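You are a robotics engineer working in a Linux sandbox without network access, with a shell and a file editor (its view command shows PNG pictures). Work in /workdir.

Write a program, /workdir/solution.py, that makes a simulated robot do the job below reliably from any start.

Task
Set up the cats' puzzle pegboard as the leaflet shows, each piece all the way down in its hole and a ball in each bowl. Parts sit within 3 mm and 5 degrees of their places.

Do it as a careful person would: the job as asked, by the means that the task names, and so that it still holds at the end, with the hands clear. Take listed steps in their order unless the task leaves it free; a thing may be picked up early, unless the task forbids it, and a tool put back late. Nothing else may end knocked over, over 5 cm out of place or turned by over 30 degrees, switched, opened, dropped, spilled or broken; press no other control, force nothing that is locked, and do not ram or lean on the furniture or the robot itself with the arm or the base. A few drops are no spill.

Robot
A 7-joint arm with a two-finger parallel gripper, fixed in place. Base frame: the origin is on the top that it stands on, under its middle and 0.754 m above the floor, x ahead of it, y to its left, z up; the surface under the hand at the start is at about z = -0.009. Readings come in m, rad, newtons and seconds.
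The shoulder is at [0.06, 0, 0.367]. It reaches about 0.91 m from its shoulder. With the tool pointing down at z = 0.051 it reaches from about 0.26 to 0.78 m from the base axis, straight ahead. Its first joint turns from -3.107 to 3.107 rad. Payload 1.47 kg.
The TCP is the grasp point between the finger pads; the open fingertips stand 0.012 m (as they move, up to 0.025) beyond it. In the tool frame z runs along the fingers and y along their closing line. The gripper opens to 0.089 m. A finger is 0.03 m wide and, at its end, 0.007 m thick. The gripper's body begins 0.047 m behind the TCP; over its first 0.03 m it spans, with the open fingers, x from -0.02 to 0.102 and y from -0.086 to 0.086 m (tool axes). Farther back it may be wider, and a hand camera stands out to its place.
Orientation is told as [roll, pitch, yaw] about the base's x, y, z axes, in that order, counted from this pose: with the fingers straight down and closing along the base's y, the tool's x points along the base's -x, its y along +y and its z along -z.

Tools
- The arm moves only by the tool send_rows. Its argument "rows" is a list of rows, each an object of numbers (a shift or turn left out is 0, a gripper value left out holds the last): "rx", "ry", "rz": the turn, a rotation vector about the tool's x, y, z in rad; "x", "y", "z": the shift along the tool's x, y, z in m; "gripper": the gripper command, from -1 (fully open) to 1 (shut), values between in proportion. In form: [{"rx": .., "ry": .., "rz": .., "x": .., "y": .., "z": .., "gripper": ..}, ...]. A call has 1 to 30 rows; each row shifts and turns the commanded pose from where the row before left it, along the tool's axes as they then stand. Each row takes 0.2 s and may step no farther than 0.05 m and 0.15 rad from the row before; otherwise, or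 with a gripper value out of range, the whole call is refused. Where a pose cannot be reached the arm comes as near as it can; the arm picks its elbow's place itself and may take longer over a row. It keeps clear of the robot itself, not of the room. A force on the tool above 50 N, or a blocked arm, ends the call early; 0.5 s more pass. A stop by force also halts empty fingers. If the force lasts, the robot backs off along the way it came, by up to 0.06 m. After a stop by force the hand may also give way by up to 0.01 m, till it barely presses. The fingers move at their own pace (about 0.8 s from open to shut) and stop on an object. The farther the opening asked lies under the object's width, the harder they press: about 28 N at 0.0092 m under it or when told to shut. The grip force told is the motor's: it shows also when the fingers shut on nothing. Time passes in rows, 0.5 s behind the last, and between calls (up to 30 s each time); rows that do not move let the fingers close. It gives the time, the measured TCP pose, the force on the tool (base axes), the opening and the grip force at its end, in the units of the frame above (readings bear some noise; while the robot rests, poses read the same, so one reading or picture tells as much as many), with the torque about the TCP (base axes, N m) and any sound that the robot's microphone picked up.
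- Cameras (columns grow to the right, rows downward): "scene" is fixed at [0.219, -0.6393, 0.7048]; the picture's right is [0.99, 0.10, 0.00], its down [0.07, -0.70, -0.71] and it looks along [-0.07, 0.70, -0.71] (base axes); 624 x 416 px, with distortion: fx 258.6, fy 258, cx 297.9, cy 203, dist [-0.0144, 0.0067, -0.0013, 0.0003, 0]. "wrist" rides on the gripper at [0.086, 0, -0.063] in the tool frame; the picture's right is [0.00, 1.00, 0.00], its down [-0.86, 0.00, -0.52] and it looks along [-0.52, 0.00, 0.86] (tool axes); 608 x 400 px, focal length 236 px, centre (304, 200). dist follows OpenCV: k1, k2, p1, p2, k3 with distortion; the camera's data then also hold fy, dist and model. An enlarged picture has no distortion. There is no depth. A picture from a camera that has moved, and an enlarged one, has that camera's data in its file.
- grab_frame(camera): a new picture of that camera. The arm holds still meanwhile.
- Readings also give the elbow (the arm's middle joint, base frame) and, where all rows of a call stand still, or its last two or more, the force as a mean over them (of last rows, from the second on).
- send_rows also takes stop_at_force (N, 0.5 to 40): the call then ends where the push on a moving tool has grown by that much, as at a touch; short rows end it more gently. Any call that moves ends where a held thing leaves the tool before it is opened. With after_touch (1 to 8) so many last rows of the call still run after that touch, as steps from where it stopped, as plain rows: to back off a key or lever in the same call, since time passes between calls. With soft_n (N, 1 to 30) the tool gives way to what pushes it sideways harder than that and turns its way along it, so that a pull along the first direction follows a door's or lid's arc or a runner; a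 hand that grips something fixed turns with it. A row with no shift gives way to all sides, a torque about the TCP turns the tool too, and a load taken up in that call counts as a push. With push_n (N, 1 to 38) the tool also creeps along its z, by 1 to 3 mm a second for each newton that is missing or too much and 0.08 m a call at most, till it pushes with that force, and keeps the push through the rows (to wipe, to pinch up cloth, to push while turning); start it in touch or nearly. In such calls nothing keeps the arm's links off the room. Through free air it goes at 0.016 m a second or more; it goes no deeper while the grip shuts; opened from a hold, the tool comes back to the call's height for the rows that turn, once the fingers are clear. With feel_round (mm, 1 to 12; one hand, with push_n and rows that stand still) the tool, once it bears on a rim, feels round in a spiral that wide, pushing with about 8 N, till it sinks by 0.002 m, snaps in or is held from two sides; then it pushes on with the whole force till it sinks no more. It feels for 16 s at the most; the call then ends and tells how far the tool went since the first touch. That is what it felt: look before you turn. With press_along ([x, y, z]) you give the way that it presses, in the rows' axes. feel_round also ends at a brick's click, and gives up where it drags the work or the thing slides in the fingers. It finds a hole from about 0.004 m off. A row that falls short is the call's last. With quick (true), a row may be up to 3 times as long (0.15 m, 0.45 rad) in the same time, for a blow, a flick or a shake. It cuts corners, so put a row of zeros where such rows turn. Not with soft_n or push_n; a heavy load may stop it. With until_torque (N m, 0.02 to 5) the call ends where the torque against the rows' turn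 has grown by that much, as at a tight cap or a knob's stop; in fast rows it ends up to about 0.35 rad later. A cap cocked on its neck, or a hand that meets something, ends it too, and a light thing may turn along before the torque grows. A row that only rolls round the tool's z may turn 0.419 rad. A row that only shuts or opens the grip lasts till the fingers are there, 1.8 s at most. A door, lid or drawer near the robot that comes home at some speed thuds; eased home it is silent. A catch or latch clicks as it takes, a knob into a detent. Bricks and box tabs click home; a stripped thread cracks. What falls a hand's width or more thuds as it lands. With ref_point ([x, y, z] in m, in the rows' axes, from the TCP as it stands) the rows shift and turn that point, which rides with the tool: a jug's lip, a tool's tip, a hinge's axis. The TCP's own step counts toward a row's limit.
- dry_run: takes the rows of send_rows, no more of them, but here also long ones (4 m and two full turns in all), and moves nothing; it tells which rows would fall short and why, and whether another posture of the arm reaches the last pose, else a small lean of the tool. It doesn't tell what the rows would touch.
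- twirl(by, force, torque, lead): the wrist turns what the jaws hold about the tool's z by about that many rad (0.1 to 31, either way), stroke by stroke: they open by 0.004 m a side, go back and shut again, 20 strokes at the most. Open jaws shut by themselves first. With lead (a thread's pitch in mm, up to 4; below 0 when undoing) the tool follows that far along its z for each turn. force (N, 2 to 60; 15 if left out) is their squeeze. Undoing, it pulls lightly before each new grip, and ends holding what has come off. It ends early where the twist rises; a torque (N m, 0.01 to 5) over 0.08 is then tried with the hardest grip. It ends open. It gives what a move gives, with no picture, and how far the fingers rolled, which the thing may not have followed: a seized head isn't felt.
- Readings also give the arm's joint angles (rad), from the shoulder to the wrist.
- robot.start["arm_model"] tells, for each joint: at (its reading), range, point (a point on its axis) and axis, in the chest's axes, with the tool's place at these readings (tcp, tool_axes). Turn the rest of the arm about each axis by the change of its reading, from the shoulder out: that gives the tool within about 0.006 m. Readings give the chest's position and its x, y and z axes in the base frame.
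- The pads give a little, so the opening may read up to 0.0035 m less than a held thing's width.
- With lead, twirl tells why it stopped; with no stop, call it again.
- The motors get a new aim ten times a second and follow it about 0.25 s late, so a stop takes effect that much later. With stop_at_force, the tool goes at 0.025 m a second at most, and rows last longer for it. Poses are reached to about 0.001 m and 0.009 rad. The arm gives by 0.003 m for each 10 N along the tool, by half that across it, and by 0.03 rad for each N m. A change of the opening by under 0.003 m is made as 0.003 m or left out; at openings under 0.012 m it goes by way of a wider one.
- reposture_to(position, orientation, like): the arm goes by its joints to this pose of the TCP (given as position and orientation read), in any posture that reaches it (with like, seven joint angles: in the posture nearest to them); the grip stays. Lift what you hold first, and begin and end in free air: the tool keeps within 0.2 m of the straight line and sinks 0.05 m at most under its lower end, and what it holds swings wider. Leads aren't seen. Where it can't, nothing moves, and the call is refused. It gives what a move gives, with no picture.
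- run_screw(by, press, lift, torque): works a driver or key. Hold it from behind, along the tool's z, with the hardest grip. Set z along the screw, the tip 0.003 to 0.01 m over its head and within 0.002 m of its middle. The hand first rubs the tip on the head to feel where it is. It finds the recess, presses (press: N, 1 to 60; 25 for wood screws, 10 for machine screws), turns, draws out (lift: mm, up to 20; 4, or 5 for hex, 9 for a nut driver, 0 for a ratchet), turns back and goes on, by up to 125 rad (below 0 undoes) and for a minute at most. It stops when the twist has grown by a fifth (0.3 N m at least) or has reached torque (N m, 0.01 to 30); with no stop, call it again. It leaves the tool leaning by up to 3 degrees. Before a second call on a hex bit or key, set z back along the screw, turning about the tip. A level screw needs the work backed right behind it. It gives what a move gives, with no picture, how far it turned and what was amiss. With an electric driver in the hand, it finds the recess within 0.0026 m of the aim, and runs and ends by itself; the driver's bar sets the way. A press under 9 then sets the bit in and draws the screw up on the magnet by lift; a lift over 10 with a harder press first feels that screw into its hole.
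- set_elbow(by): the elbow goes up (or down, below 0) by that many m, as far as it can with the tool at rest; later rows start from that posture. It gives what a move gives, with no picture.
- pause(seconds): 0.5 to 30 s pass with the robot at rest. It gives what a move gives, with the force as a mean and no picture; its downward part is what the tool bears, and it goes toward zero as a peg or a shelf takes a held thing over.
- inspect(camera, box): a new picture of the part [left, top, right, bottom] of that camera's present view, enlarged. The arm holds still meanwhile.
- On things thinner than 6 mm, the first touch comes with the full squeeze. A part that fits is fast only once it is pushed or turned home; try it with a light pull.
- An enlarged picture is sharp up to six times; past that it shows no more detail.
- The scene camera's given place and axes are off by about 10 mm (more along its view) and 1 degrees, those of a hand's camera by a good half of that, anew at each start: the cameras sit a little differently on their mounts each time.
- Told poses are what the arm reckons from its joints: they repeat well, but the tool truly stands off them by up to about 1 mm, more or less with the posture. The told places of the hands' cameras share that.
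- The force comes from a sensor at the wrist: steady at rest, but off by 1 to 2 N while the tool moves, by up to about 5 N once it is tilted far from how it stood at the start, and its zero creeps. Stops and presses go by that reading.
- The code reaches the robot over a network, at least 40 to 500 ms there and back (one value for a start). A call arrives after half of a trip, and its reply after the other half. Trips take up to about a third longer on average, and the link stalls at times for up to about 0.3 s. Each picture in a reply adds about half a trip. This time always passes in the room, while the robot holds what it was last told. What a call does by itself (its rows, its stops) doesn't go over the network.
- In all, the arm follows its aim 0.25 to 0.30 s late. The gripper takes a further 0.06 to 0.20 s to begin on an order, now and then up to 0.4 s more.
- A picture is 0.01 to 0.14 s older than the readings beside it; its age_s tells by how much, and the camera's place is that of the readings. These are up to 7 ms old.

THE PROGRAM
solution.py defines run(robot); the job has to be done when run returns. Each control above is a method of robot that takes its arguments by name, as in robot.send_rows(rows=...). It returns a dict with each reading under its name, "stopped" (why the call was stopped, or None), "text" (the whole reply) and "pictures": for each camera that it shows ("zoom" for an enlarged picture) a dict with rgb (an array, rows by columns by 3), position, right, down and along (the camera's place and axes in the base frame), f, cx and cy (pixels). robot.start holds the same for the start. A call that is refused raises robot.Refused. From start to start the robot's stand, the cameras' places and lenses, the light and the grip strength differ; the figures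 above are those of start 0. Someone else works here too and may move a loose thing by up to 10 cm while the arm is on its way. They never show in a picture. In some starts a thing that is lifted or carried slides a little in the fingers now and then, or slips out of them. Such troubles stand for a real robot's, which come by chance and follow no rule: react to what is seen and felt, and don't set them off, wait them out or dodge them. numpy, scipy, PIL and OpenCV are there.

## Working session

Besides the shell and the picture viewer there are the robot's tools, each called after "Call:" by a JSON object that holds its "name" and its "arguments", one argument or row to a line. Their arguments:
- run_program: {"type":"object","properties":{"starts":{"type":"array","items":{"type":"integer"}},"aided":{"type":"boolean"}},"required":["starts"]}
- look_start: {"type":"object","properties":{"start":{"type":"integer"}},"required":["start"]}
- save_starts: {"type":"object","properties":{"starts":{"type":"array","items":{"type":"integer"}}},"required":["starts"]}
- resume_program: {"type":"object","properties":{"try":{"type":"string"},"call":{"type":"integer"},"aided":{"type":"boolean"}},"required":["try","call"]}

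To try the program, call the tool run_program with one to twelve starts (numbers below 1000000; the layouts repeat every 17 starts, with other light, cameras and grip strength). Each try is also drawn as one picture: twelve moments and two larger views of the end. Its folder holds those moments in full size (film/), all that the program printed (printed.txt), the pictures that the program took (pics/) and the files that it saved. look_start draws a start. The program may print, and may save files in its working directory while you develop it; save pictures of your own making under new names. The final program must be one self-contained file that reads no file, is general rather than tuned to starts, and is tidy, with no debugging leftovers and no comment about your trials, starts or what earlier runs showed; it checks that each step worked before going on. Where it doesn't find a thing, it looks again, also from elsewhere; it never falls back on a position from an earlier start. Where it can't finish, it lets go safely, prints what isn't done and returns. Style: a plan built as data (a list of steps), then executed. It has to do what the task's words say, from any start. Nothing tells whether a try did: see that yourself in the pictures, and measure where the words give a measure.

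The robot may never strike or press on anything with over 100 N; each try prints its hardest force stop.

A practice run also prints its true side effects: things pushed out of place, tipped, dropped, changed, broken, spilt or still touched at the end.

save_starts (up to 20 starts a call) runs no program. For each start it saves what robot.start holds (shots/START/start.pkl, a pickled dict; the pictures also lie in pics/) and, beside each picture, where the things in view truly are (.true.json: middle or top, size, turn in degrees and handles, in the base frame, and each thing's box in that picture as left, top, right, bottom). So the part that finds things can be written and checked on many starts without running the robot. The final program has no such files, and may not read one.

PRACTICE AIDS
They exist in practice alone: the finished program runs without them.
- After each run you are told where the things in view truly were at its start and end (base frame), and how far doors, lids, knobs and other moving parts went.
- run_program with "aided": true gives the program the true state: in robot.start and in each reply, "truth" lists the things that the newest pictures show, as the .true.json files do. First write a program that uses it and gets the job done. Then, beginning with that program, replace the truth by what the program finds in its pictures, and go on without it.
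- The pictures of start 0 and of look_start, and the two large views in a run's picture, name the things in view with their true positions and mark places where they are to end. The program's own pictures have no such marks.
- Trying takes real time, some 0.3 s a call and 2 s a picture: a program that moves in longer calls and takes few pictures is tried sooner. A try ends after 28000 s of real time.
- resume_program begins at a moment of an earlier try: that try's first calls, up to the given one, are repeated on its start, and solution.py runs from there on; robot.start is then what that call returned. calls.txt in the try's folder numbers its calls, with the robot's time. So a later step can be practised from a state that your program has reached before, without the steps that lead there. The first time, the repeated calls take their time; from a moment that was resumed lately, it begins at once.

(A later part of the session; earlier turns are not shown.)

```bash
cd /workdir && wc -l src/*.py && cat src/10_models.py src/20_*.py
```

```text
  342 src/10_models.py
  114 src/20_arm.py
  216 src/30_board.py
  208 src/40_pieces.py
  113 src/45_leaflet.py
  164 src/50_plan.py
  307 src/55_grasp.py
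  410 src/60_job.py
 1874 total
"""Sets up the cats' puzzle pegboard as its leaflet shows.

The hand camera is calibrated on the board's holes and then reads the leaflet's plan view.
That gives a list of steps, each a set of places to fill. Every piece is found by its colour
and outline, measured again in the fingers, eased into its hole by touch and checked by sight.
Poses are 4 x 4 matrices in the base frame; lengths are in metres.
"""
import itertools
from collections import Counter
from dataclasses import dataclass, field, replace
from functools import cached_property, lru_cache

import cv2
import numpy as np
from scipy.ndimage import map_coordinates
from scipy.optimize import least_squares
from scipy.spatial import ConvexHull
from scipy.spatial.transform import Rotation

# ---------------------------------------------------------------- geometry

MM = 0.001
X, Y, Z = np.eye(3)
norm = np.linalg.norm


def turn(vector):
    return cv2.Rodrigues(np.array(vector, float))[0]


def turn_vector(rotation):
    return Rotation.from_matrix(rotation).as_rotvec()


def turn_between(a, b):
    """The smallest turn, as a vector, that takes the unit vector a to the unit vector b."""
    axis = np.cross(a, b)
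    if norm(axis) < 1e-9:
        return np.zeros(3) if a @ b > 0 else np.pi * unit(np.cross(a, a + X + 2 * Y))
    return unit(axis) * np.arctan2(norm(axis), a @ b)


def unit(vector):
    return vector / max(norm(vector), 1e-12)


def wrap(angle):
    return (angle + np.pi) % (2 * np.pi) - np.pi


def frame(position=(0, 0, 0), rotation=np.eye(3)):
    pose = np.eye(4)
    pose[:3, :3], pose[:3, 3] = rotation, position
    return pose


def inverse(pose):
    return frame(-pose[:3, :3].T @ pose[:3, 3], pose[:3, :3].T)


def apply(pose, points):
    return np.asarray(points) @ pose[:3, :3].T + pose[:3, 3]


def shifted(pose, shift):
    return frame(pose[:3, 3] + shift, pose[:3, :3])


def nudged(pose, change):
    """The pose shifted and turned along its own axes by six numbers."""
    return pose @ frame(change[:3], turn(change[3:6]))


def apart(a, b):
    """Distance and angle between two poses."""
    return norm(a[:3, 3] - b[:3, 3]), norm(turn_vector(a[:3, :3].T @ b[:3, :3]))


def box(xs, ys, zs):
    return np.array(list(itertools.product(xs, ys, zs)), float)


def box_distance(points, low, high):
    beyond = np.maximum(np.asarray(low) - points, points - np.asarray(high))
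    return norm(np.maximum(beyond, 0), axis=-1) + np.minimum(beyond.max(axis=-1), 0)


def lathe(profile, x=0.0, sides=32):
    """Corners of a round convex part, from (radius, height) pairs in millimetres."""
    angles = np.arange(sides) * 2 * np.pi / sides
    return MM * np.array([(x + r * np.cos(a), r * np.sin(a), z) for r, z in profile for a in angles])


def faces(corners):
    """The planes that bound a convex part, as outward normal and offset."""
    return np.unique(ConvexHull(corners).equations.round(5), axis=0)


def pierced(planes, start, ends):
    """Which of the lines from one start to these ends pass through a convex part."""
    a, b = planes[:, :3] @ start + planes[:, 3], ends @ planes[:, :3].T + planes[:, 3]
    crossing = a / np.where(a == b, 1e-12, a - b)
    return np.where(a >= b, crossing, 0).max(axis=1, initial=0) < np.where(a < b, crossing, 1).min(axis=1, initial=1)


def surface_points(corners, spacing):
    """Points spread over the surface of a convex part."""
    points = [corners]
    for a, b, c in corners[ConvexHull(corners).simplices]:
        n = int(max(norm(b - a), norm(c - a), norm(c - b)) / spacing) + 1
        i, j = np.nonzero(np.add.outer(np.arange(n + 1), np.arange(n + 1)) <= n)
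        points.append(a + np.outer(i / n, b - a) + np.outer(j / n, c - a))
    points = np.vstack(points)
    points = points[np.argsort(-norm(points - corners.mean(axis=0), axis=1))]
    return points[np.unique(np.round(points / spacing), axis=0, return_index=True)[1]]


# ---------------------------------------------------------------- the kit

PITCH = 0.04
COLUMNS, ROWS = 8, 5
# The board's frame lies on its top, amid the holes, with y pointing away from the paw stripe.
HOLES = PITCH * box(np.arange(COLUMNS) - 3.5, np.arange(ROWS) - 2, [0])
BOARD_LOW, BOARD_HIGH = np.array([-0.17, -0.124, -0.016]), np.array([0.17, 0.11, 0.0])
MAT_LOW, MAT_HIGH = np.array([-0.41, -0.13, -0.024]), np.array([0.41, 0.21, -0.016])
STRIPE_Y = -0.111
ROUGH_LEVEL = 0.018
PEG_LENGTH = 0.012
BALL_RADIUS, BALL_IN_BOWL = 0.015, 0.031
PEG = [(4, 0), (5, 1), (5, 12)]
# The leaflet's frame is that of the board in its plan view.
PRINT_SCALE = 0.399
LEAFLET_LOW, LEAFLET_HIGH = (-0.345, -0.08, -0.3), (0.093, 0.243, 0.006)


@dataclass(frozen=True)
class Colour:
    """A range of hue (degrees) and saturation, in a picture that is balanced on the cream board."""
    hue: float
    tolerance: float
    palest: float
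    deepest: float = 1.1


CREAM = np.array([1.0, 0.97, 0.895])
ORANGE, BLUE, GREEN, YELLOW = Colour(20.5, 6, 0.42), Colour(220, 20, 0.18), Colour(106, 32, 0.24), Colour(46.5, 9, 0.52)
RED, TEAL, PINK, PURPLE = Colour(3, 10, 0.5), Colour(170, 28, 0.22), Colour(348, 21, 0.2, 0.56), Colour(275, 25, 0.25)


class Kind:
    """A sort of piece, made of convex parts. Its frame has z up and lies level with the peg's foot.

    The waist is the straight band that the fingers take: its width, lowest and highest level.
    The creases are its sharp edges, as lines through points.
    """

    def __init__(self, name, colour, painted, pegs=(0.0,), waist=None, unpainted=(), creases=()):
        self.name, self.colour, self.pegs, self.waist, self.creases = name, colour, pegs, waist, creases
        self.is_long = len(pegs) > 1
        self.painted = list(painted)
        self.parts = self.painted + list(unpainted)
        self.corners = np.vstack(self.parts)
        self.low, self.high = self.corners.min(axis=0), self.corners.max(axis=0)
        self.middle = (self.low + self.high) / 2
        self.size = norm(self.corners - self.middle, axis=1).max()
        self.planes = [faces(part) for part in self.parts]

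    @cached_property
    def points(self):
        points = np.vstack([surface_points(part, 0.005) for part in self.parts])
        return points[np.unique(np.round(points / 0.004), axis=0, return_index=True)[1]]

    @cached_property
    def core(self):
        """Points well inside the painted parts."""
        return np.vstack([0.7 * surface_points(part, 0.008) + 0.3 * part.mean(axis=0) for part in self.painted])

    @cached_property
    def rests(self):
        """The different poses in which the piece can lie on level ground."""
        volumes = [ConvexHull(part).volume for part in self.parts]
        weight = np.average([part.mean(axis=0) for part in self.parts], axis=0, weights=volumes)
        hull, rests = faces(self.corners), []
        for plane in hull[np.argsort(-hull @ np.r_[weight, 1])]:
            down = plane[:3]
            stable = (hull @ np.r_[weight - (plane @ np.r_[weight, 1]) * down, 1]).max() < 0.0003
            if stable and all(abs(down[2] + rest[2, 2]) > 0.15 for rest in rests):
                rests.append(frame(-plane[3] * Z, turn(turn_between(unit(down), -Z))))
        return rests

    def distance(self, points):
        """Least distance from points in the piece's frame to the piece; exact only close by."""
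        rough = box_distance(points, self.low, self.high)
        near = points[rough < 0.012]
        if not len(near):
            return rough.min(initial=1.0)
        return min((near @ planes[:, :3].T + planes[:, 3]).max(axis=1).min() for planes in self.planes)


def long_kind(name, colour, sections):
    """A piece on two pegs, given by its four-cornered cross-sections in millimetres."""
    sections = MM * np.array(sections)
    parts = [np.vstack(pair) for pair in zip(sections, sections[1:])] + [lathe(PEG, x, 16) for x in (-40, 40)]
    creases = [*sections.transpose(1, 0, 2), *sections[[0, -1]][:, [0, 1, 3, 2, 0]]]
    return Kind(name, colour, parts, pegs=(-PITCH, PITCH), creases=creases)


def rib_wave(x):
    return 0.004 * np.sin(2 * np.pi * x / PITCH)


def ring(radius, height):
    return lathe([(radius, height)] * 2)[:33]


TUNNEL = long_kind("arched tunnel", ORANGE, [
    [(a * np.cos(t), y, 12 + b * np.sin(t)) for a, b in ((46, 48), (34, 43)) for y in (-20, 20)]
    for t in np.linspace(0, np.pi, 17)])
RIB = long_kind("wavy rib", BLUE, [
    box([0.994 * x], rib_wave(x * MM) / MM + np.array([-5.8, 5.8]), (12, 39.6)) for x in range(-50, 51, 5)])
TALL_CONE, SHORT_CONE = (
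    Kind(name, colour, [lathe([(10.9, 12), (10.9, 28), (7.55, top - 4), (5, top)]), lathe(PEG)],
         waist=(0.022, 0.012, 0.029), creases=[ring(5, top)])
    for name, colour, top in (("tall cone", GREEN, 68), ("short cone", YELLOW, 44)))
TOADSTOOL = Kind("toadstool peg", RED, [lathe([(20, 38), (20, 50), (15, 56), (6, 60)])],
                 waist=(0.040, 0.038, 0.050), unpainted=[lathe([(10, 12), (10, 38)]), lathe(PEG)])
BOWL = Kind("paw bowl", TEAL, [lathe([(18, 15.5), (27, 30.5), (27, 45.4), (26.5, 46)]), lathe([(18, 12), (18, 15.5)]), lathe(PEG)],
            waist=(0.054, 0.030, 0.046), creases=[ring(24, 45.5)])
BALL = Kind("rattle ball", PINK, [lathe([(15 * np.sin(t), 15 * np.cos(t)) for t in np.linspace(0.1, np.pi - 0.1, 15)])],
            pegs=())
KINDS = (TUNNEL, RIB, TALL_CONE, SHORT_CONE, TOADSTOOL, BOWL, BALL)
COLLAR = Kind("collar", None, [lathe([(11, 0), (11, 12)], sides=16)])
BOARD = Kind("pegboard", None, [box(*zip(BOARD_LOW, BOARD_HIGH))])


@dataclass(eq=False)
class Piece:
    kind: Kind
    pose: np.ndarray
    failures: int = 0

    @property
    def middle(self):
        return apply(self.pose, self.kind.middle)

    @property
    def is_upright(self):
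        return self.pose[2, 2] > 0.998

    def holds(self, point):
        return self.kind is BOWL and norm(apply(self.pose, BALL_IN_BOWL * Z) - point) < BALL_RADIUS


# ---------------------------------------------------------------- the robot's build

SHOULDER = np.array([0.06, 0.0, 0.367])
UPPER_ARM, FOREARM, WRIST_TO_TCP = np.array([0.0525, 0.293]), np.array([-0.0775, 0.3425]), (0.076, 0.2468)
PLATE_LOW, PLATE_HIGH = (-0.16, -0.13, 0.07), (0.14, 0.13, 0.102)
POINTING_DOWN = np.diag([-1.0, 1.0, -1.0])
CAMERA_OUTWARD = np.diag([1.0, -1.0, -1.0])
CAMERA_MOUNT = frame((0.087, 0.0, -0.063), turn(-0.543 * Y) @ turn(np.pi / 2 * Z))
FULL_OPENING = 0.0888
PAD_HALF_WIDTH, PAD_LENGTH = 0.015, 0.036


def bearing_of(point):
    return np.arctan2(point[1], point[0] - SHOULDER[0])


def fingertip(gap):
    """How far the fingertips stand beyond the TCP at this opening."""
    return np.sqrt(0.055 ** 2 - (gap / 2 - 0.009) ** 2) - 0.030


def finger_parts(gap):
    """Convex parts of both fingers in the tool frame; the two pads come first."""
    h, t = gap / 2, fingertip(gap)
    swing = np.arcsin((h - 0.009) / 0.055) + 0.466
    knuckle = (0.035 + 0.058 * np.sin(swing), -0.091 + 0.058 * np.cos(swing))
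    outlines = [
        (0.0155, [(h, t), (h + 0.007, t), (h + 0.007, t - 0.042), (h, t - 0.042)]),
        (0.010, [(h + 0.007, t - 0.008), (h + 0.013, t - 0.008), (h + 0.013, t - 0.042), (h + 0.007, t - 0.042)]),
        (0.015, [(h + 0.004, t - 0.042), (h + 0.017, t - 0.039), (h + 0.034, t - 0.057), (0.035, -0.06), (0.016, -0.06)]),
        (0.008, [(h + 0.026, t - 0.054), knuckle, (0.05, -0.1), (0.035, -0.06)])]
    return [np.array([(x, side * y, z) for x in (-half, half) for y, z in outline])
            for half, outline in outlines for side in (-1, 1)]


@lru_cache(maxsize=None)
def finger_faces(gap_mm):
    return [faces(part) for part in finger_parts(gap_mm * MM)]


@lru_cache(maxsize=None)
def housing_points():
    body = np.vstack([box((-x, x), (-y, y), [z]) for x, y, z in
                      ((0.02, 0.048, -0.047), (0.027, 0.053, -0.06), (0.038, 0.052, -0.15))])
    camera = apply(CAMERA_MOUNT, box((-0.018, 0.018), (-0.017, 0.017), (-0.028, 0.004)))
    bracket = np.vstack([box([x], (-0.007, 0.007), (z - 0.008, z + 0.008)) for x, z in ((0.03, -0.125), (0.09, -0.08))])
    parts = [body, bracket, box((-0.056, -0.03), (-0.016, 0.016), (-0.125, -0.078)),
             lathe([(42, -150), (46, -280)], sides=16)]
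    return np.vstack([surface_points(part, 0.012) for part in parts] + [surface_points(camera, 0.007)])


@lru_cache(maxsize=None)
def hand_points(gap_mm, pads=True):
    """Surface points of the whole hand in the tool frame."""
    fingers = finger_parts(gap_mm * MM)[0 if pads else 2:]
    return np.vstack([surface_points(part, 0.006) for part in fingers] + [housing_points()])


def posture(tool):
    """The arm's easiest way to hold this tool pose as (strain, wrist centre, last joint), or None."""
    last = np.linspace(-2.9, 2.9, 117)
    cos, sin = np.cos(last)[:, None], np.sin(last)[:, None]
    x, y, z, tcp = tool[:3].T
    bend_axis = -sin * x - cos * y
    wrist = tcp + WRIST_TO_TCP[0] * (sin * y - cos * x) - WRIST_TO_TCP[1] * z
    span = norm(wrist - SHOULDER, axis=1)
    ahead = (wrist - SHOULDER) / span[:, None]
    a, b = norm(UPPER_ARM), norm(FOREARM)
    droop = np.arccos(np.clip((span ** 2 + b * b - a * a) / (2 * span * b), -1, 1)) - np.arctan2(*FOREARM)
    along = np.sum(ahead * bend_axis, axis=1)
    across = bend_axis - along[:, None] * ahead
    length = np.maximum(norm(across, axis=1), 1e-9)
    across /= length[:, None]
    share = -along / np.tan(droop) / length
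    below = share[:, None] * across + np.sqrt(np.maximum(1 - share ** 2, 0))[:, None] * np.cross(across, ahead)
    level = np.cross(Z, ahead)
    swivel = np.arccos(np.clip(np.sum(np.cross(ahead, below) * level, axis=1) / norm(level, axis=1), -1, 1))
    forearm = np.cos(droop)[:, None] * ahead + np.sin(droop)[:, None] * below
    bend = np.arctan2(np.sum(np.cross(forearm, z) * bend_axis, axis=1), forearm @ z)
    possible = ((span > 0.142) & (span < a + b - 0.001) & (abs(share) < 1) & (swivel < 0.9)
                & (bend > -1.45) & (bend < 2.6) & (norm((wrist - SHOULDER)[:, :2], axis=1) > 0.11))
    if not possible.any():
        return None
    strain = (0.5 * swivel ** 2 + 15 * np.maximum(span - 0.625, 0) + 15 * np.maximum(0.17 - span, 0)
              + 0.5 * np.maximum(abs(last) - 2.0, 0) + 0.02 * abs(last))
    best = np.argmin(np.where(possible, strain, np.inf))
    return strain[best], wrist[best], last[best]


# ---------------------------------------------------------------- moving the arm

class Setback(Exception):
    """Something did not go as planned; the message says what."""


def grip_command(gap):
    return float(np.clip(1 - 2 * gap / FULL_OPENING, -1, 1))


class Arm:
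    """Moves the tool through poses and keeps track of the pose that is commanded."""

    def __init__(self, robot):
        self.robot = robot
        self.reading = robot.start
        self.goal = self.pose

    @property
    def pose(self):
        rotation = Rotation.from_euler("xyz", self.reading["orientation"]).as_matrix()
        return frame(self.reading["position"], rotation @ POINTING_DOWN)

    @property
    def gap(self):
        return min(max(self.reading["finger_gap"], 0.0), FULL_OPENING)

    @property
    def force(self):
        return np.array(self.reading.get("mean force", self.reading["wrist_force"]))

    def rows(self, poses, step, swing):
        """Rows that lead straight from pose to pose, each with the pose at its end."""
        rows, here = [], self.goal
        for pose in poses:
            shift, twist = pose[:3, 3] - here[:3, 3], turn_vector(here[:3, :3].T @ pose[:3, :3])
            count = int(max(norm(shift) / step, norm(twist) / swing)) + 1
            for _ in range(count):
                change = np.r_[here[:3, :3].T @ shift, twist] / count
                here = nudged(here, change)
                rows.append((dict(zip(("x", "y", "z", "rx", "ry", "rz"), change.tolist())), here))
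        return rows

    def can_follow(self, poses, gap=None):
        rows = [row for row, _ in self.rows(poses, 1.0, 1.0)]
        if len(rows) > 30:
            return self.can_follow(poses[::-2][::-1], gap)
        if gap is not None:
            rows[0]["gripper"] = grip_command(gap)
        try:
            text = self.robot.dry_run(rows=rows)["text"]
            if "fall short" in text: dbg("dry", len(rows), text)  #DBG
            return "fall short" not in text
        except self.robot.Refused as e:
            dbg("dry refused", e)  #DBG
            return False

    def follow(self, poses, step=0.04, swing=0.14, **options):
        """Goes through the poses; tells whether the last one was reached without a stop."""
        rows = self.rows(poses, step, swing)
        for first in range(0, len(rows), 30):
            batch = rows[first:first + 30]
            self.reading = self.robot.send_rows(rows=[row for row, _ in batch], **options)
            self.goal = batch[-1][1]
            distance, angle = apart(self.goal, self.pose)
            if self.reading["stopped"] or distance > 0.002 or angle > 0.02:
                self.goal = self.pose
            if self.reading["stopped"] or distance > 0.005 or angle > 0.04:
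                if "as much as" not in str(self.reading["stopped"]): dbg("short", round(distance * 1000, 1), round(angle, 3), self.reading["stopped"])  #DBG
                return False
        return True

    def settle(self, pose, point=(0, 0, 0)):
        """Trims the command until a point of the tool stands about where this pose puts it."""
        for _ in range(3):
            miss = apply(pose, point) - apply(self.pose, point)
            twist = turn_vector(pose[:3, :3] @ self.pose[:3, :3].T)
            twist *= norm(twist) > 0.011
            if norm(miss * (1, 1, 0.5)) < 0.0008 and not twist.any():
                break
            rotation = turn(0.8 * twist) @ self.goal[:3, :3]
            self.follow([frame(apply(self.goal, point) + 0.8 * miss - rotation @ point, rotation)], 0.005, stop_at_force=6)

    def feel_down(self):
        """Bears down lightly and feels round in a small spiral until the tool sinks."""
        down = self.goal[:3, :3].T @ -Z
        self.reading = self.robot.send_rows(rows=[{"x": 0.0}] * 3, push_n=8, feel_round=2, press_along=down.tolist())
        self.goal = self.pose

    def grip(self, gap):
        self.reading = self.robot.send_rows(rows=[{"gripper": grip_command(gap)}] + [{"x": 0.0}] * 3)

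    def raise_elbow(self):
        try:
            self.reading = self.robot.set_elbow(by=0.2)
        except self.robot.Refused:
            return
        self.goal = self.pose

    def unwind(self, pose):
        """Goes by the joints to a pose in free air, with the elbow up and the wrist untwisted."""
        bearing = np.arctan2(pose[1, 3], pose[0, 3] - SHOULDER[0])
        like = [float(bearing), -0.4, 0.0, 2.5, 0.0, 1.0, float(posture(pose)[2])]
        orientation = Rotation.from_matrix(pose[:3, :3] @ POINTING_DOWN).as_euler("xyz")
        try:
            self.reading = self.robot.reposture_to(position=pose[:3, 3].tolist(), orientation=orientation.tolist(), like=like)
        except self.robot.Refused as e:
            dbg("unwind refused", e)  #DBG
            return False
        arrived = apart(pose, self.pose)[0] < 0.005
        self.goal = pose if arrived else self.pose
        return arrived
```

```bash
cd /workdir && cat src/30_board.py
```

```text
# ---------------------------------------------------------------- pictures

class View:
    """A picture with its camera. The correction is the camera's true place relative to the told one."""

    def __init__(self, picture, correction=np.zeros(6), tool=None, gap=None, white=None):
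        self.rgb = np.ascontiguousarray(picture["rgb"])
        self.f = picture["f"]
        self.centre = np.array([picture["cx"], picture["cy"]]) - 0.5
        if np.any(picture.get("dist", 0)):
            lens = np.array([[self.f, 0, self.centre[0]], [0, picture["fy"], self.centre[1]], [0, 0, 1]])
            self.rgb = cv2.undistort(self.rgb, lens, np.array(picture["dist"], float), None, self.matrix)
        axes = np.column_stack([picture[name] for name in ("right", "down", "along")])
        self.told = frame(picture["position"], Rotation.from_matrix(axes).as_matrix())
        self.pose = nudged(self.told, correction)
        self.shape = self.rgb.shape[:2]
        self.tool, self.gap, self.white = tool, gap, white
        self.tints = {}

    @property
    def matrix(self):
        return np.array([[self.f, 0, self.centre[0]], [0, self.f, self.centre[1]], [0, 0, 1]])

    def project(self, points, pose=None):
        pose = self.pose if pose is None else pose
        seen = (points - pose[:3, 3]) @ pose[:3, :3]
        return seen[..., :2] / np.maximum(seen[..., 2:], 0.005) * self.f + self.centre

    def on_level(self, pixels, z):
        """Where the rays through these pixels come down to a height."""
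        pixels = np.reshape(pixels, (-1, 2))
        rays = np.c_[(pixels - self.centre) / self.f, np.ones(len(pixels))] @ self.pose[:3, :3].T
        return self.pose[:3, 3] + rays * (z - self.pose[2, 3]) / np.minimum(rays[:, 2:], -1e-3)

    def contains(self, pixels, border=0):
        return np.all((pixels >= border) & (pixels <= np.array(self.shape[::-1]) - 1 - border), axis=-1)

    def colours_at(self, points):
        return sample(self.rgb.astype(np.float32), self.project(points))

    def scale_at(self, point):
        """Pixels per metre."""
        return self.f / max((point - self.pose[:3, 3]) @ self.pose[:3, 2], 0.02)

    @cached_property
    def hue_and_saturation(self):
        balanced = cv2.GaussianBlur((self.rgb / self.white).astype(np.float32), (0, 0), 0.8)
        hue, saturation, value = cv2.split(cv2.cvtColor(balanced, cv2.COLOR_RGB2HSV))
        return hue, saturation * value / (value + 0.02)

    @cached_property
    def slopes(self):
        """Products of the gradients (xx, xy, yy) of light and of colour, in units of what the picture's grain gives."""
        image = cv2.GaussianBlur(np.sqrt(self.rgb.astype(np.float32) + 10), (0, 0), 0.9)
        layers = []
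        for layer in (image, 16 * image / image.mean(axis=2, keepdims=True)):
            dx, dy = (cv2.Sobel(layer, -1, *order) for order in ((1, 0), (0, 1)))
            xx, xy, yy = (np.sum(a * b, axis=2) for a, b in ((dx, dx), (dx, dy), (dy, dy)))
            layers.append(np.dstack([xx, xy, yy]) / (np.percentile(xx + yy, 30) + 0.02))
        return np.dstack(layers)

    def tint(self, colour):
        """How well each pixel suits a colour, from 0 to 1."""
        if colour not in self.tints:
            hue, saturation = self.hue_and_saturation
            in_hue = 1 - abs((hue - colour.hue + 180) % 360 - 180) / colour.tolerance
            in_saturation = np.minimum(saturation - colour.palest, colour.deepest - saturation)
            self.tints[colour] = np.clip(0.5 + np.minimum(2 * in_hue, 8 * in_saturation), 0, 1)
        return self.tints[colour]

    def filled(self, colour):
        """The patches of a colour, with the glints and shadows inside them closed."""
        patches = cv2.morphologyEx(np.uint8(self.tint(colour) > 0.5), cv2.MORPH_CLOSE, disc(2))
        contours = cv2.findContours(patches, cv2.RETR_EXTERNAL, cv2.CHAIN_APPROX_SIMPLE)[0]
        return cv2.drawContours(patches, contours, -1, 1, -1).astype(np.float32)

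    def mask(self, parts, pose=np.eye(4), grow=0):
        """The pixels that convex parts at this pose cover."""
        mask = np.zeros(self.shape, np.uint8)
        for part in parts:
            points = apply(pose, part)
            if ((points - self.pose[:3, 3]) @ self.pose[:3, 2]).max() > 0.01:
                hull = cv2.convexHull(np.clip(self.project(points), -8000, 8000).astype(np.float32))
                cv2.fillConvexPoly(mask, np.round(hull * 4).astype(np.int32), 1, shift=2)
        return grown(mask, grow)


def sample(image, pixels):
    flat = np.clip(pixels, -9, 9999).reshape(-1, 2).T[::-1]
    layers = [map_coordinates(layer, flat, order=1, mode="nearest", output=np.float32)
              for layer in np.atleast_3d(image).transpose(2, 0, 1)]
    return np.stack(layers, axis=-1).reshape(pixels.shape[:-1] + image.shape[2:])


def disc(radius):
    return cv2.getStructuringElement(cv2.MORPH_ELLIPSE, (2 * int(radius) + 1,) * 2)


def grown(mask, radius):
    return cv2.dilate(mask.astype(np.uint8), disc(radius)) > 0


def dark_spots(rgb, radius):
    """Middles of dark spots on a bright ground, up to about this radius in pixels."""
    grey = cv2.GaussianBlur(rgb[..., 1].astype(np.float32), (0, 0), 0.6)
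    ground = cv2.morphologyEx(grey, cv2.MORPH_CLOSE, disc(radius))
    dark = (grey < 0.72 * ground) & (ground > 0.45 * np.percentile(grey, 98))
    _, _, stats, middles = cv2.connectedComponentsWithStats(dark.astype(np.uint8))
    width, height, area = stats[1:, 2:].T
    return middles[1:][(area >= 3) & (np.maximum(width, height) < 3 * radius) & (area > 0.4 * width * height)]


# ---------------------------------------------------------------- the board

def find_board(view, level):
    """Looks for the grid of holes at about this height; gives the board's pose and the holes seen."""
    spots = view.on_level(dark_spots(view.rgb, 2 + 0.009 * view.f / (view.pose[2, 3] - level)), level)[:, :2]
    spots = spots[norm(spots, axis=1) < 1.1]
    best, most = None, 0
    for spot in spots:
        offsets = spots - spot
        neighbours = offsets[abs(norm(offsets, axis=1) - PITCH) < 0.15 * PITCH]
        heading = np.exp(4j * np.arctan2(neighbours[:, 1], neighbours[:, 0])).sum()
        if abs(heading) < 2.7:
            continue
        cells = offsets @ turn(np.angle(heading) / 4 * Z)[:2, :2] / norm(neighbours, axis=1).mean()
        for extent in (2.5, 4.5, 7.5, 7.5):
            on_grid = (norm(cells - np.round(cells), axis=1) < 0.17) & (abs(cells).max(axis=1) < extent)
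            terms = np.c_[offsets, np.ones(len(spots))]
            cells = terms @ np.linalg.lstsq(terms[on_grid], np.round(cells[on_grid]), rcond=None)[0]
        if on_grid.sum() <= most:
            continue
        for grid in (np.round(cells[on_grid]), np.round(cells[on_grid]) @ [[0, 1], [-1, 0]]):
            for corner in itertools.product(range(1 - COLUMNS, 1), range(1 - ROWS, 1)):
                inside = np.all((grid >= corner) & (grid < np.add(corner, (COLUMNS, ROWS))), axis=1)
                count = len(np.unique(grid[inside] @ (ROWS, 1)))
                if count > most:
                    most, best = count, ((grid[inside] - corner - (3.5, 2)) * PITCH, spots[on_grid][inside])
    if most < 14:
        return None, 0
    model, seen = (points @ (1, 1j) for points in best)
    yaw = np.angle(np.sum((seen - seen.mean()) * np.conj(model - model.mean())))
    middle = seen.mean() - model.mean() * np.exp(1j * yaw)

    def purple(pose):
        band = box(np.linspace(-0.16, 0.16, 40), STRIPE_Y + np.linspace(-0.05, 0.01, 13), [0])
        _, green, blue = view.colours_at(apply(pose, band)).T / board_colour(view, pose)[:, None]
        return np.sum((blue > 1.35 * green) & (blue > 0.25))

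    return max((frame((middle.real, middle.imag, level), turn(a * Z)) for a in (yaw, yaw + np.pi)), key=purple), most


def board_colour(view, board):
    points = apply(board, HOLES + (PITCH / 2, PITCH / 2, 0))
    return np.maximum(np.median(view.colours_at(points[view.contains(view.project(points))]), axis=0), 1)


def measure_holes(view, board, tolerance):
    """Finds the rims of open holes near where they should be; gives their numbers and middles in pixels."""
    light = cv2.GaussianBlur((view.rgb.astype(np.float32) / 255).mean(axis=2) ** 1.5, (0, 0), 0.6)
    radius = min(60, 2 + 0.008 * view.f / (view.pose[2, 3] - board[2, 3]))
    spots = view.on_level(dark_spots(view.rgb, radius), board[2, 3])
    angles, radii = np.arange(32) * np.pi / 16, np.arange(0.0025, 0.008, 0.0001)
    spokes = np.c_[np.cos(angles), np.sin(angles), np.zeros(32)]
    numbers, pixels = [], []
    for number, hole in enumerate(apply(board, HOLES) if len(spots) else []):
        middle = spots[np.argmin(norm(spots - hole, axis=1))].copy()
        if norm(middle - hole) > tolerance:
            continue
        for _ in range(3):
            rays = view.project(middle + spokes[:, None] * radii[:, None])
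            rise = np.maximum(np.diff(sample(light, rays), axis=1), 0)
            weight = np.maximum(rise - 0.5 * rise.max(axis=1, keepdims=True), 0) + 1e-9
            rim = weight @ (radii[1:] + radii[:-1]) / 2 / weight.sum(axis=1)
            circle = np.linalg.lstsq(spokes + Z, rim, rcond=None)[0]
            middle[:2] += circle[:2]
        if view.contains(rays).all() and np.std((spokes + Z) @ circle - rim) < 0.0003 and 0.004 < circle[2] < 0.006:
            numbers.append(number)
            pixels.append(view.project(middle))
    return np.array(numbers, int), np.reshape(pixels, (-1, 2))


def calibrate(views, board, correction):
    """Fits the hand camera's place and the board's pose to the holes in several views."""
    def board_at(x):
        return frame(x[6:9], turn(x[9] * Z))

    def errors(x):
        misses = [view.project(apply(board_at(x), HOLES[numbers]), nudged(view.told, x)) - pixels
                  for view, (numbers, pixels) in zip(views, holes)]
        return np.r_[np.vstack(misses).ravel(), x[:3] / 0.01, x[3:6] / 0.02]

    x = np.r_[correction, board[:3, 3], np.arctan2(board[1, 0], board[0, 0])]
    for tolerance in (0.019, 0.004):
        for view in views:
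            view.pose = nudged(view.told, x)
        holes = [measure_holes(view, board_at(x), tolerance) for view in views]
        x = least_squares(errors, x, x_scale=0.01, loss="soft_l1", f_scale=0.5).x
    for view in views:
        view.pose = nudged(view.told, x)
    dbg("calibrate", x.round(4), [len(n) for n, _ in holes], np.std(errors(x)).round(3))  #DBG
    return board_at(x), x[:6]


def board_as_seen(view, board):
    """The board's pose as it appears from this posture, which takes out the arm's own small errors."""
    numbers, pixels = measure_holes(view, board, 0.005)

    def errors(x):
        misses = view.project(apply(nudged(board, x), HOLES[numbers])) - pixels
        return np.r_[misses.ravel() / 0.3, x / (0.001, 0.001, 0.0005, 0.002, 0.002, 0.004)]

    dbg("holes", len(numbers)) if len(numbers) < 5 else 0  #DBG
    return nudged(board, least_squares(errors, np.zeros(6), x_scale=0.001, loss="soft_l1").x) if len(numbers) > 2 else board
```

```bash
cd /workdir && cat src/40_pieces.py
```

```text
# ---------------------------------------------------------------- seeing the pieces

def behind(eye, points, solids):
    """Which points are hidden from the eye by these solids, each a pose and the faces of its convex parts."""
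    nearer = points + 0.0015 * (eye - points) / norm(eye - points, axis=1, keepdims=True)
    covered = np.zeros(len(points), bool)
    for pose, parts in solids:
        start, ends = apply(inverse(pose), eye), apply(inverse(pose), nearer)
        for planes in parts:
            covered |= pierced(planes, start, ends)
    return covered


def hidden(view, points, others):
    """Which points lie behind the fingers, the robot's stand or other pieces."""
    eye, middle = view.pose[:3, 3], points.mean(axis=0)
    spread = norm(points - middle, axis=1).max()
    solids = [(other.pose, other.kind.planes) for other in others
              if norm(np.cross(other.middle - eye, unit(middle - eye))) < other.kind.size + spread and not other.holds(middle)]
    robot = [(np.eye(4), [faces(box(*zip(PLATE_LOW, PLATE_HIGH)))]), (view.tool, finger_faces(round(view.gap / MM)))]
    return behind(eye, points, solids + robot)


def marks_along(view, line, pose, spacing):
    """Points of a line (in the piece's frame) evenly spaced in the picture, each with its normal there."""
    sides = np.diff(view.project(apply(pose, line)), axis=0)
    along = np.r_[0, np.cumsum(norm(sides, axis=1))]
    marks = np.arange(spacing / 2, min(along[-1], 3000), spacing)
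    sides = sides[np.searchsorted(along, marks) - 1]
    return np.c_[np.transpose([np.interp(marks, along, axis) for axis in line.T]),
                 sides[:, ::-1] * (1, -1) / norm(sides, axis=1, keepdims=True)]


def model_edges(view, kind, pose):
    """Points on a piece's outline and creases, their normals in the picture, and which of them end its colour."""
    spacing = max(1.5, 0.0012 * view.scale_at(apply(pose, kind.middle)))

    def inside(marks, parts, aside):
        pixels = view.project(apply(pose, marks[:, :3])) + np.multiply.outer(aside, marks[:, 3:])
        return sample(view.mask(parts, pose).astype(np.float32), pixels).min(axis=0) > 0.3

    def outline(parts, whole):
        rings = [part[cv2.convexHull(np.float32(view.project(apply(pose, part))), returnPoints=False).ravel()] for part in parts]
        marks = np.vstack([np.zeros((0, 5))] + [marks_along(view, np.r_[line, line[:1]], pose, spacing) for line in rings])
        return marks[~inside(marks, whole, [2])]

    painted, unpainted = outline(kind.painted, kind.painted), outline(kind.parts[len(kind.painted):], kind.parts)
    creases = np.vstack([np.zeros((0, 5))] + [marks_along(view, line, pose, spacing) for line in kind.creases])
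    creases = creases[inside(creases, kind.parts, [-3, 3])]
    creases = creases[~behind(view.pose[:3, 3], apply(pose, creases[:, :3]), [(pose, kind.planes)])]
    marks = np.vstack([painted, unpainted, creases])
    return marks[:, :3], marks[:, 3:], np.arange(len(marks)) < len(painted)


class Edges:
    """The visible edge points of a piece at a pose, each with the edges that the picture shows within reach of it."""

    def __init__(self, view, kind, pose, others, reach):
        self.view, self.scale = view, view.scale_at(apply(pose, kind.middle))
        points, normals, ends_colour = model_edges(view, kind, pose)
        pixels = view.project(apply(pose, points))
        shown = view.contains(pixels, 4)
        if shown.any():
            shown &= ~hidden(view, apply(pose, points), others)
        self.shown = shown.sum() / max(len(shown), 1)
        self.points, self.normals, self.pixels = points[shown], normals[shown], pixels[shown]
        self.offsets, self.clearness = self.search(kind.colour, ends_colour[shown], max(6, round(reach * self.scale)))

    def search(self, colour, ends_colour, reach):
        """The clearest edges that cross each normal squarely: how far off they lie, and how clear they are."""
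        steps = np.arange(-reach - 3, reach + 4)
        lines = self.pixels[:, None] + steps[:, None] * self.normals[:, None]
        xx, xy, yy = sample(self.view.slopes, lines).reshape(-1, len(steps), 2, 3).transpose(3, 2, 0, 1)
        nx, ny = self.normals.T[..., None]
        across = np.maximum(xx * nx ** 2 + 2 * xy * nx * ny + yy * ny ** 2, 1e-6)
        square = np.maximum(across - 3 * (xx + yy - across), 0)[..., 3:-3]
        before, here, after = np.log([across[..., 2:-4], across[..., 3:-3], across[..., 4:-2]])
        offsets = np.hstack(steps[3:-3] + np.clip((after - before) / np.maximum(4 * here - 2 * (before + after), 1e-6), -1, 1))
        tint = sample(self.view.tint(colour), lines)
        suits = np.where(ends_colour[:, None], 0.6 + 0.4 * (tint[:, :-6] - tint[:, 6:]), 0.6)
        clearness = np.hstack((here > before) * (here >= after) * square / (square + 15) * suits * [[[1.0]], [[0.5]]])
        best = np.argsort(-clearness * (1 - 0.3 * abs(offsets) / reach), axis=1)[:, :8]
        return np.take_along_axis(offsets, best, axis=1) / self.scale, np.take_along_axis(clearness, best, axis=1)

    def travel(self, pose):
        """How far each point goes along its normal when the piece takes this pose."""
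        return np.sum((self.view.project(apply(pose, self.points)) - self.pixels) * self.normals, axis=1) / self.scale


def fit_outline(views, kind, pose, slack, others=(), about=None, reach=0.008):
    """Moves a piece onto its edges in the views. Slack is its play along and round the axes of `about`.

    Many guesses are drawn to the edges side by side, under a blur that shrinks; the best one is kept.
    """
    about = frame(apply(pose, kind.middle)) if about is None else about
    slack = np.array(slack, float)

    def moved(x):
        return nudged(about, x * slack) @ inverse(about) @ pose

    x = np.zeros(6)
    for search, scatter in ((reach, 0.8), (reach / 2, 0.3), (0.0015, 0.05)):
        edges = [Edges(view, kind, moved(x), others, search) for view in views]
        offsets, clearness = np.vstack([each.offsets for each in edges]), np.vstack([each.clearness for each in edges])
        slope = np.vstack([np.transpose([each.travel(moved(x + 1e-3 * step)) / 1e-3 for step in np.eye(6)]) for each in edges])
        finest = max(0.00025, 0.6 / max(each.scale for each in edges))
        guesses = scatter * np.random.default_rng(0).normal(size=(24, 6)) * np.linspace(0, 1.5, 24)[:, None]
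        for blur in np.geomspace(max(search / 5, finest), finest, 16):
            votes = clearness * np.exp(-0.5 * ((offsets - (guesses @ slope.T)[..., None]) / blur) ** 2)
            support = votes.sum(axis=2)
            scores = np.log1p(support / 0.15).sum(axis=1) - 2 * np.sum((x + guesses) ** 2, axis=1)
            weights = support / (support + 0.15) / (2 * blur) ** 2
            aims = np.sum(votes * offsets, axis=2) / (support + 1e-12)
            stiffness = slope.T * weights[:, None] @ slope + np.eye(6)
            guesses = np.linalg.solve(stiffness, (weights * aims @ slope - x)[..., None])[..., 0]
        x = x + guesses[np.argmax(scores)]
    return moved(x)


def agreement(view, kind, pose, others=()):
    """The share of a piece's visible edges that the picture confirms, and the share that is visible."""
    edges = Edges(view, kind, pose, others, 0.001)
    confirmed = (edges.clearness > 0.15) & (abs(edges.offsets) < max(0.0005, 1.0 / edges.scale))
    return confirmed.any(axis=1).sum() / max(len(confirmed), 8), edges.shown


def cover(view, kind, pose, others=()):
    """The share of a piece's visible body that has its colour, and the share that is visible."""
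    points = apply(pose, kind.core)
    pixels = view.project(points)
    shown = view.contains(pixels) & ~hidden(view, points, others)
    return sample(view.filled(kind.colour), pixels[shown]).sum() / max(shown.sum(), 1), shown.mean()


def best_overlap(view, kind, evidence, pixel, poses):
    """Slides a piece, lying in each of these poses, over the evidence near a pixel; gives the best poses first."""
    found = []
    for pose in poses:
        middle = apply(pose, kind.middle)
        aim = view.on_level(pixel, middle[2])[0]
        mask = view.mask(kind.painted, shifted(pose, aim - middle))
        x, y, width, height = cv2.boundingRect(mask.astype(np.uint8))
        if width * height > 12:
            rim = int(kind.size * view.scale_at(aim)) + 2
            around = np.pad(evidence, rim)[y:y + height + 2 * rim, x:x + width + 2 * rim]
            scores = cv2.matchTemplate(around, np.float32(mask[y:y + height, x:x + width]), cv2.TM_CCORR)
            _, score, _, corner = cv2.minMaxLoc(scores)
            found.append((score, shifted(pose, view.on_level(pixel + corner - rim, middle[2])[0] - middle)))
    return [pose for _, pose in sorted(found, key=lambda each: -each[0])]


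def quality(view, kind, pose, others):
    """How sure it is that such a piece lies there, from 0 to 1."""
    match, shown = agreement(view, kind, pose, others)
    return match * min(1, cover(view, kind, pose, others)[0] / 0.7) * min(1, shown / 0.6)


def refit(view, kind, pose, world):
    """Fits a resting piece in a close view, from a rough pose; gives the quality and the pose."""
    others = world.solids()
    slack = [0.006] * 3 + [0.15 * bool(kind.pegs)] * 2 + [0.15 * kind.is_long]
    pose = fit_outline([view], kind, pose, slack, others, about=pose @ frame(kind.middle))
    return quality(view, kind, pose, others), world.at_rest(kind, pose, view.pose[:3, 3])


def unexplained(view, kind, world):
    """A map of a kind's colour where no known piece accounts for it, and the pixels amid its patches."""
    evidence = 2 * view.filled(kind.colour) - 1
    for other in world.pieces:
        covered = view.mask(other.kind.painted, other.pose, grow=0.002 * view.scale_at(other.middle) * (other.kind is kind))
        evidence[covered] = 0 if other.kind is kind else np.maximum(evidence[covered], -0.3)
    evidence[view.mask(finger_parts(view.gap), view.tool, grow=2)] = 0
    _, _, stats, middles = cv2.connectedComponentsWithStats(np.uint8(evidence > 0))
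    patches = []
    for area, pixel in zip(stats[1:, 4], middles[1:]):
        spot = view.on_level(pixel, world.mat + 0.02)[0]
        if 0.15 < area / (kind.size * view.scale_at(spot)) ** 2 < 12 and world.is_open_table(spot, view.pose[:3, 3]):
            patches.append(pixel)
    return evidence, sorted(patches, key=lambda pixel: norm(pixel - np.array(view.shape[::-1]) / 2))


def spun(pose, ground, count):
    return [frame(ground * Z, turn(2 * np.pi * k / count * Z)) @ pose for k in range(count)]


def standing_piece(view, kind, world, evidence, pixel):
    """The pose of a piece that stands in its holder on the mat and explains a patch, or None."""
    standing = frame((BALL_RADIUS + MM) * Z * (kind is BALL))
    for pose in best_overlap(view, kind, evidence, pixel, spun(standing, world.mat, 36 if kind.is_long else 1))[:3]:
        pose = fit_outline([view], kind, pose, (0.005, 0.005, 0, 0, 0, 0.15 * kind.is_long), world.solids())
        if quality(view, kind, pose, world.solids()) > 0.8 and world.ground_under(pose[:3, 3]) == world.mat:
            return pose
    return None


def any_piece(close, kind, world):
    """The pose of the piece amid a close view, however it lies, or None."""
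    evidence, patches = unexplained(close, kind, world)
    fits = [(0.65, None)]
    for pixel, rest in itertools.product(patches[:1], [frame(-PEG_LENGTH / 2 * Z)] + kind.rests if kind.pegs else
                                         [frame(BALL_RADIUS * Z), frame(BALL_IN_BOWL * Z)]):
        ground = world.ground_under(close.on_level(pixel, world.mat + 0.03)[0])
        count = 24 if kind.is_long or abs(rest[2, 2]) < 0.99 else 1
        fits += [refit(close, kind, pose, world) for pose in best_overlap(close, kind, evidence, pixel, spun(rest, ground, count))[:4]]
    dbg("any", kind.name, sorted([(round(float(q), 2), round(float(p[2, 2]), 2)) for q, p in fits[1:]])[::-1][:5])  #DBG
    return max(fits, key=lambda fit: fit[0])[1]
```

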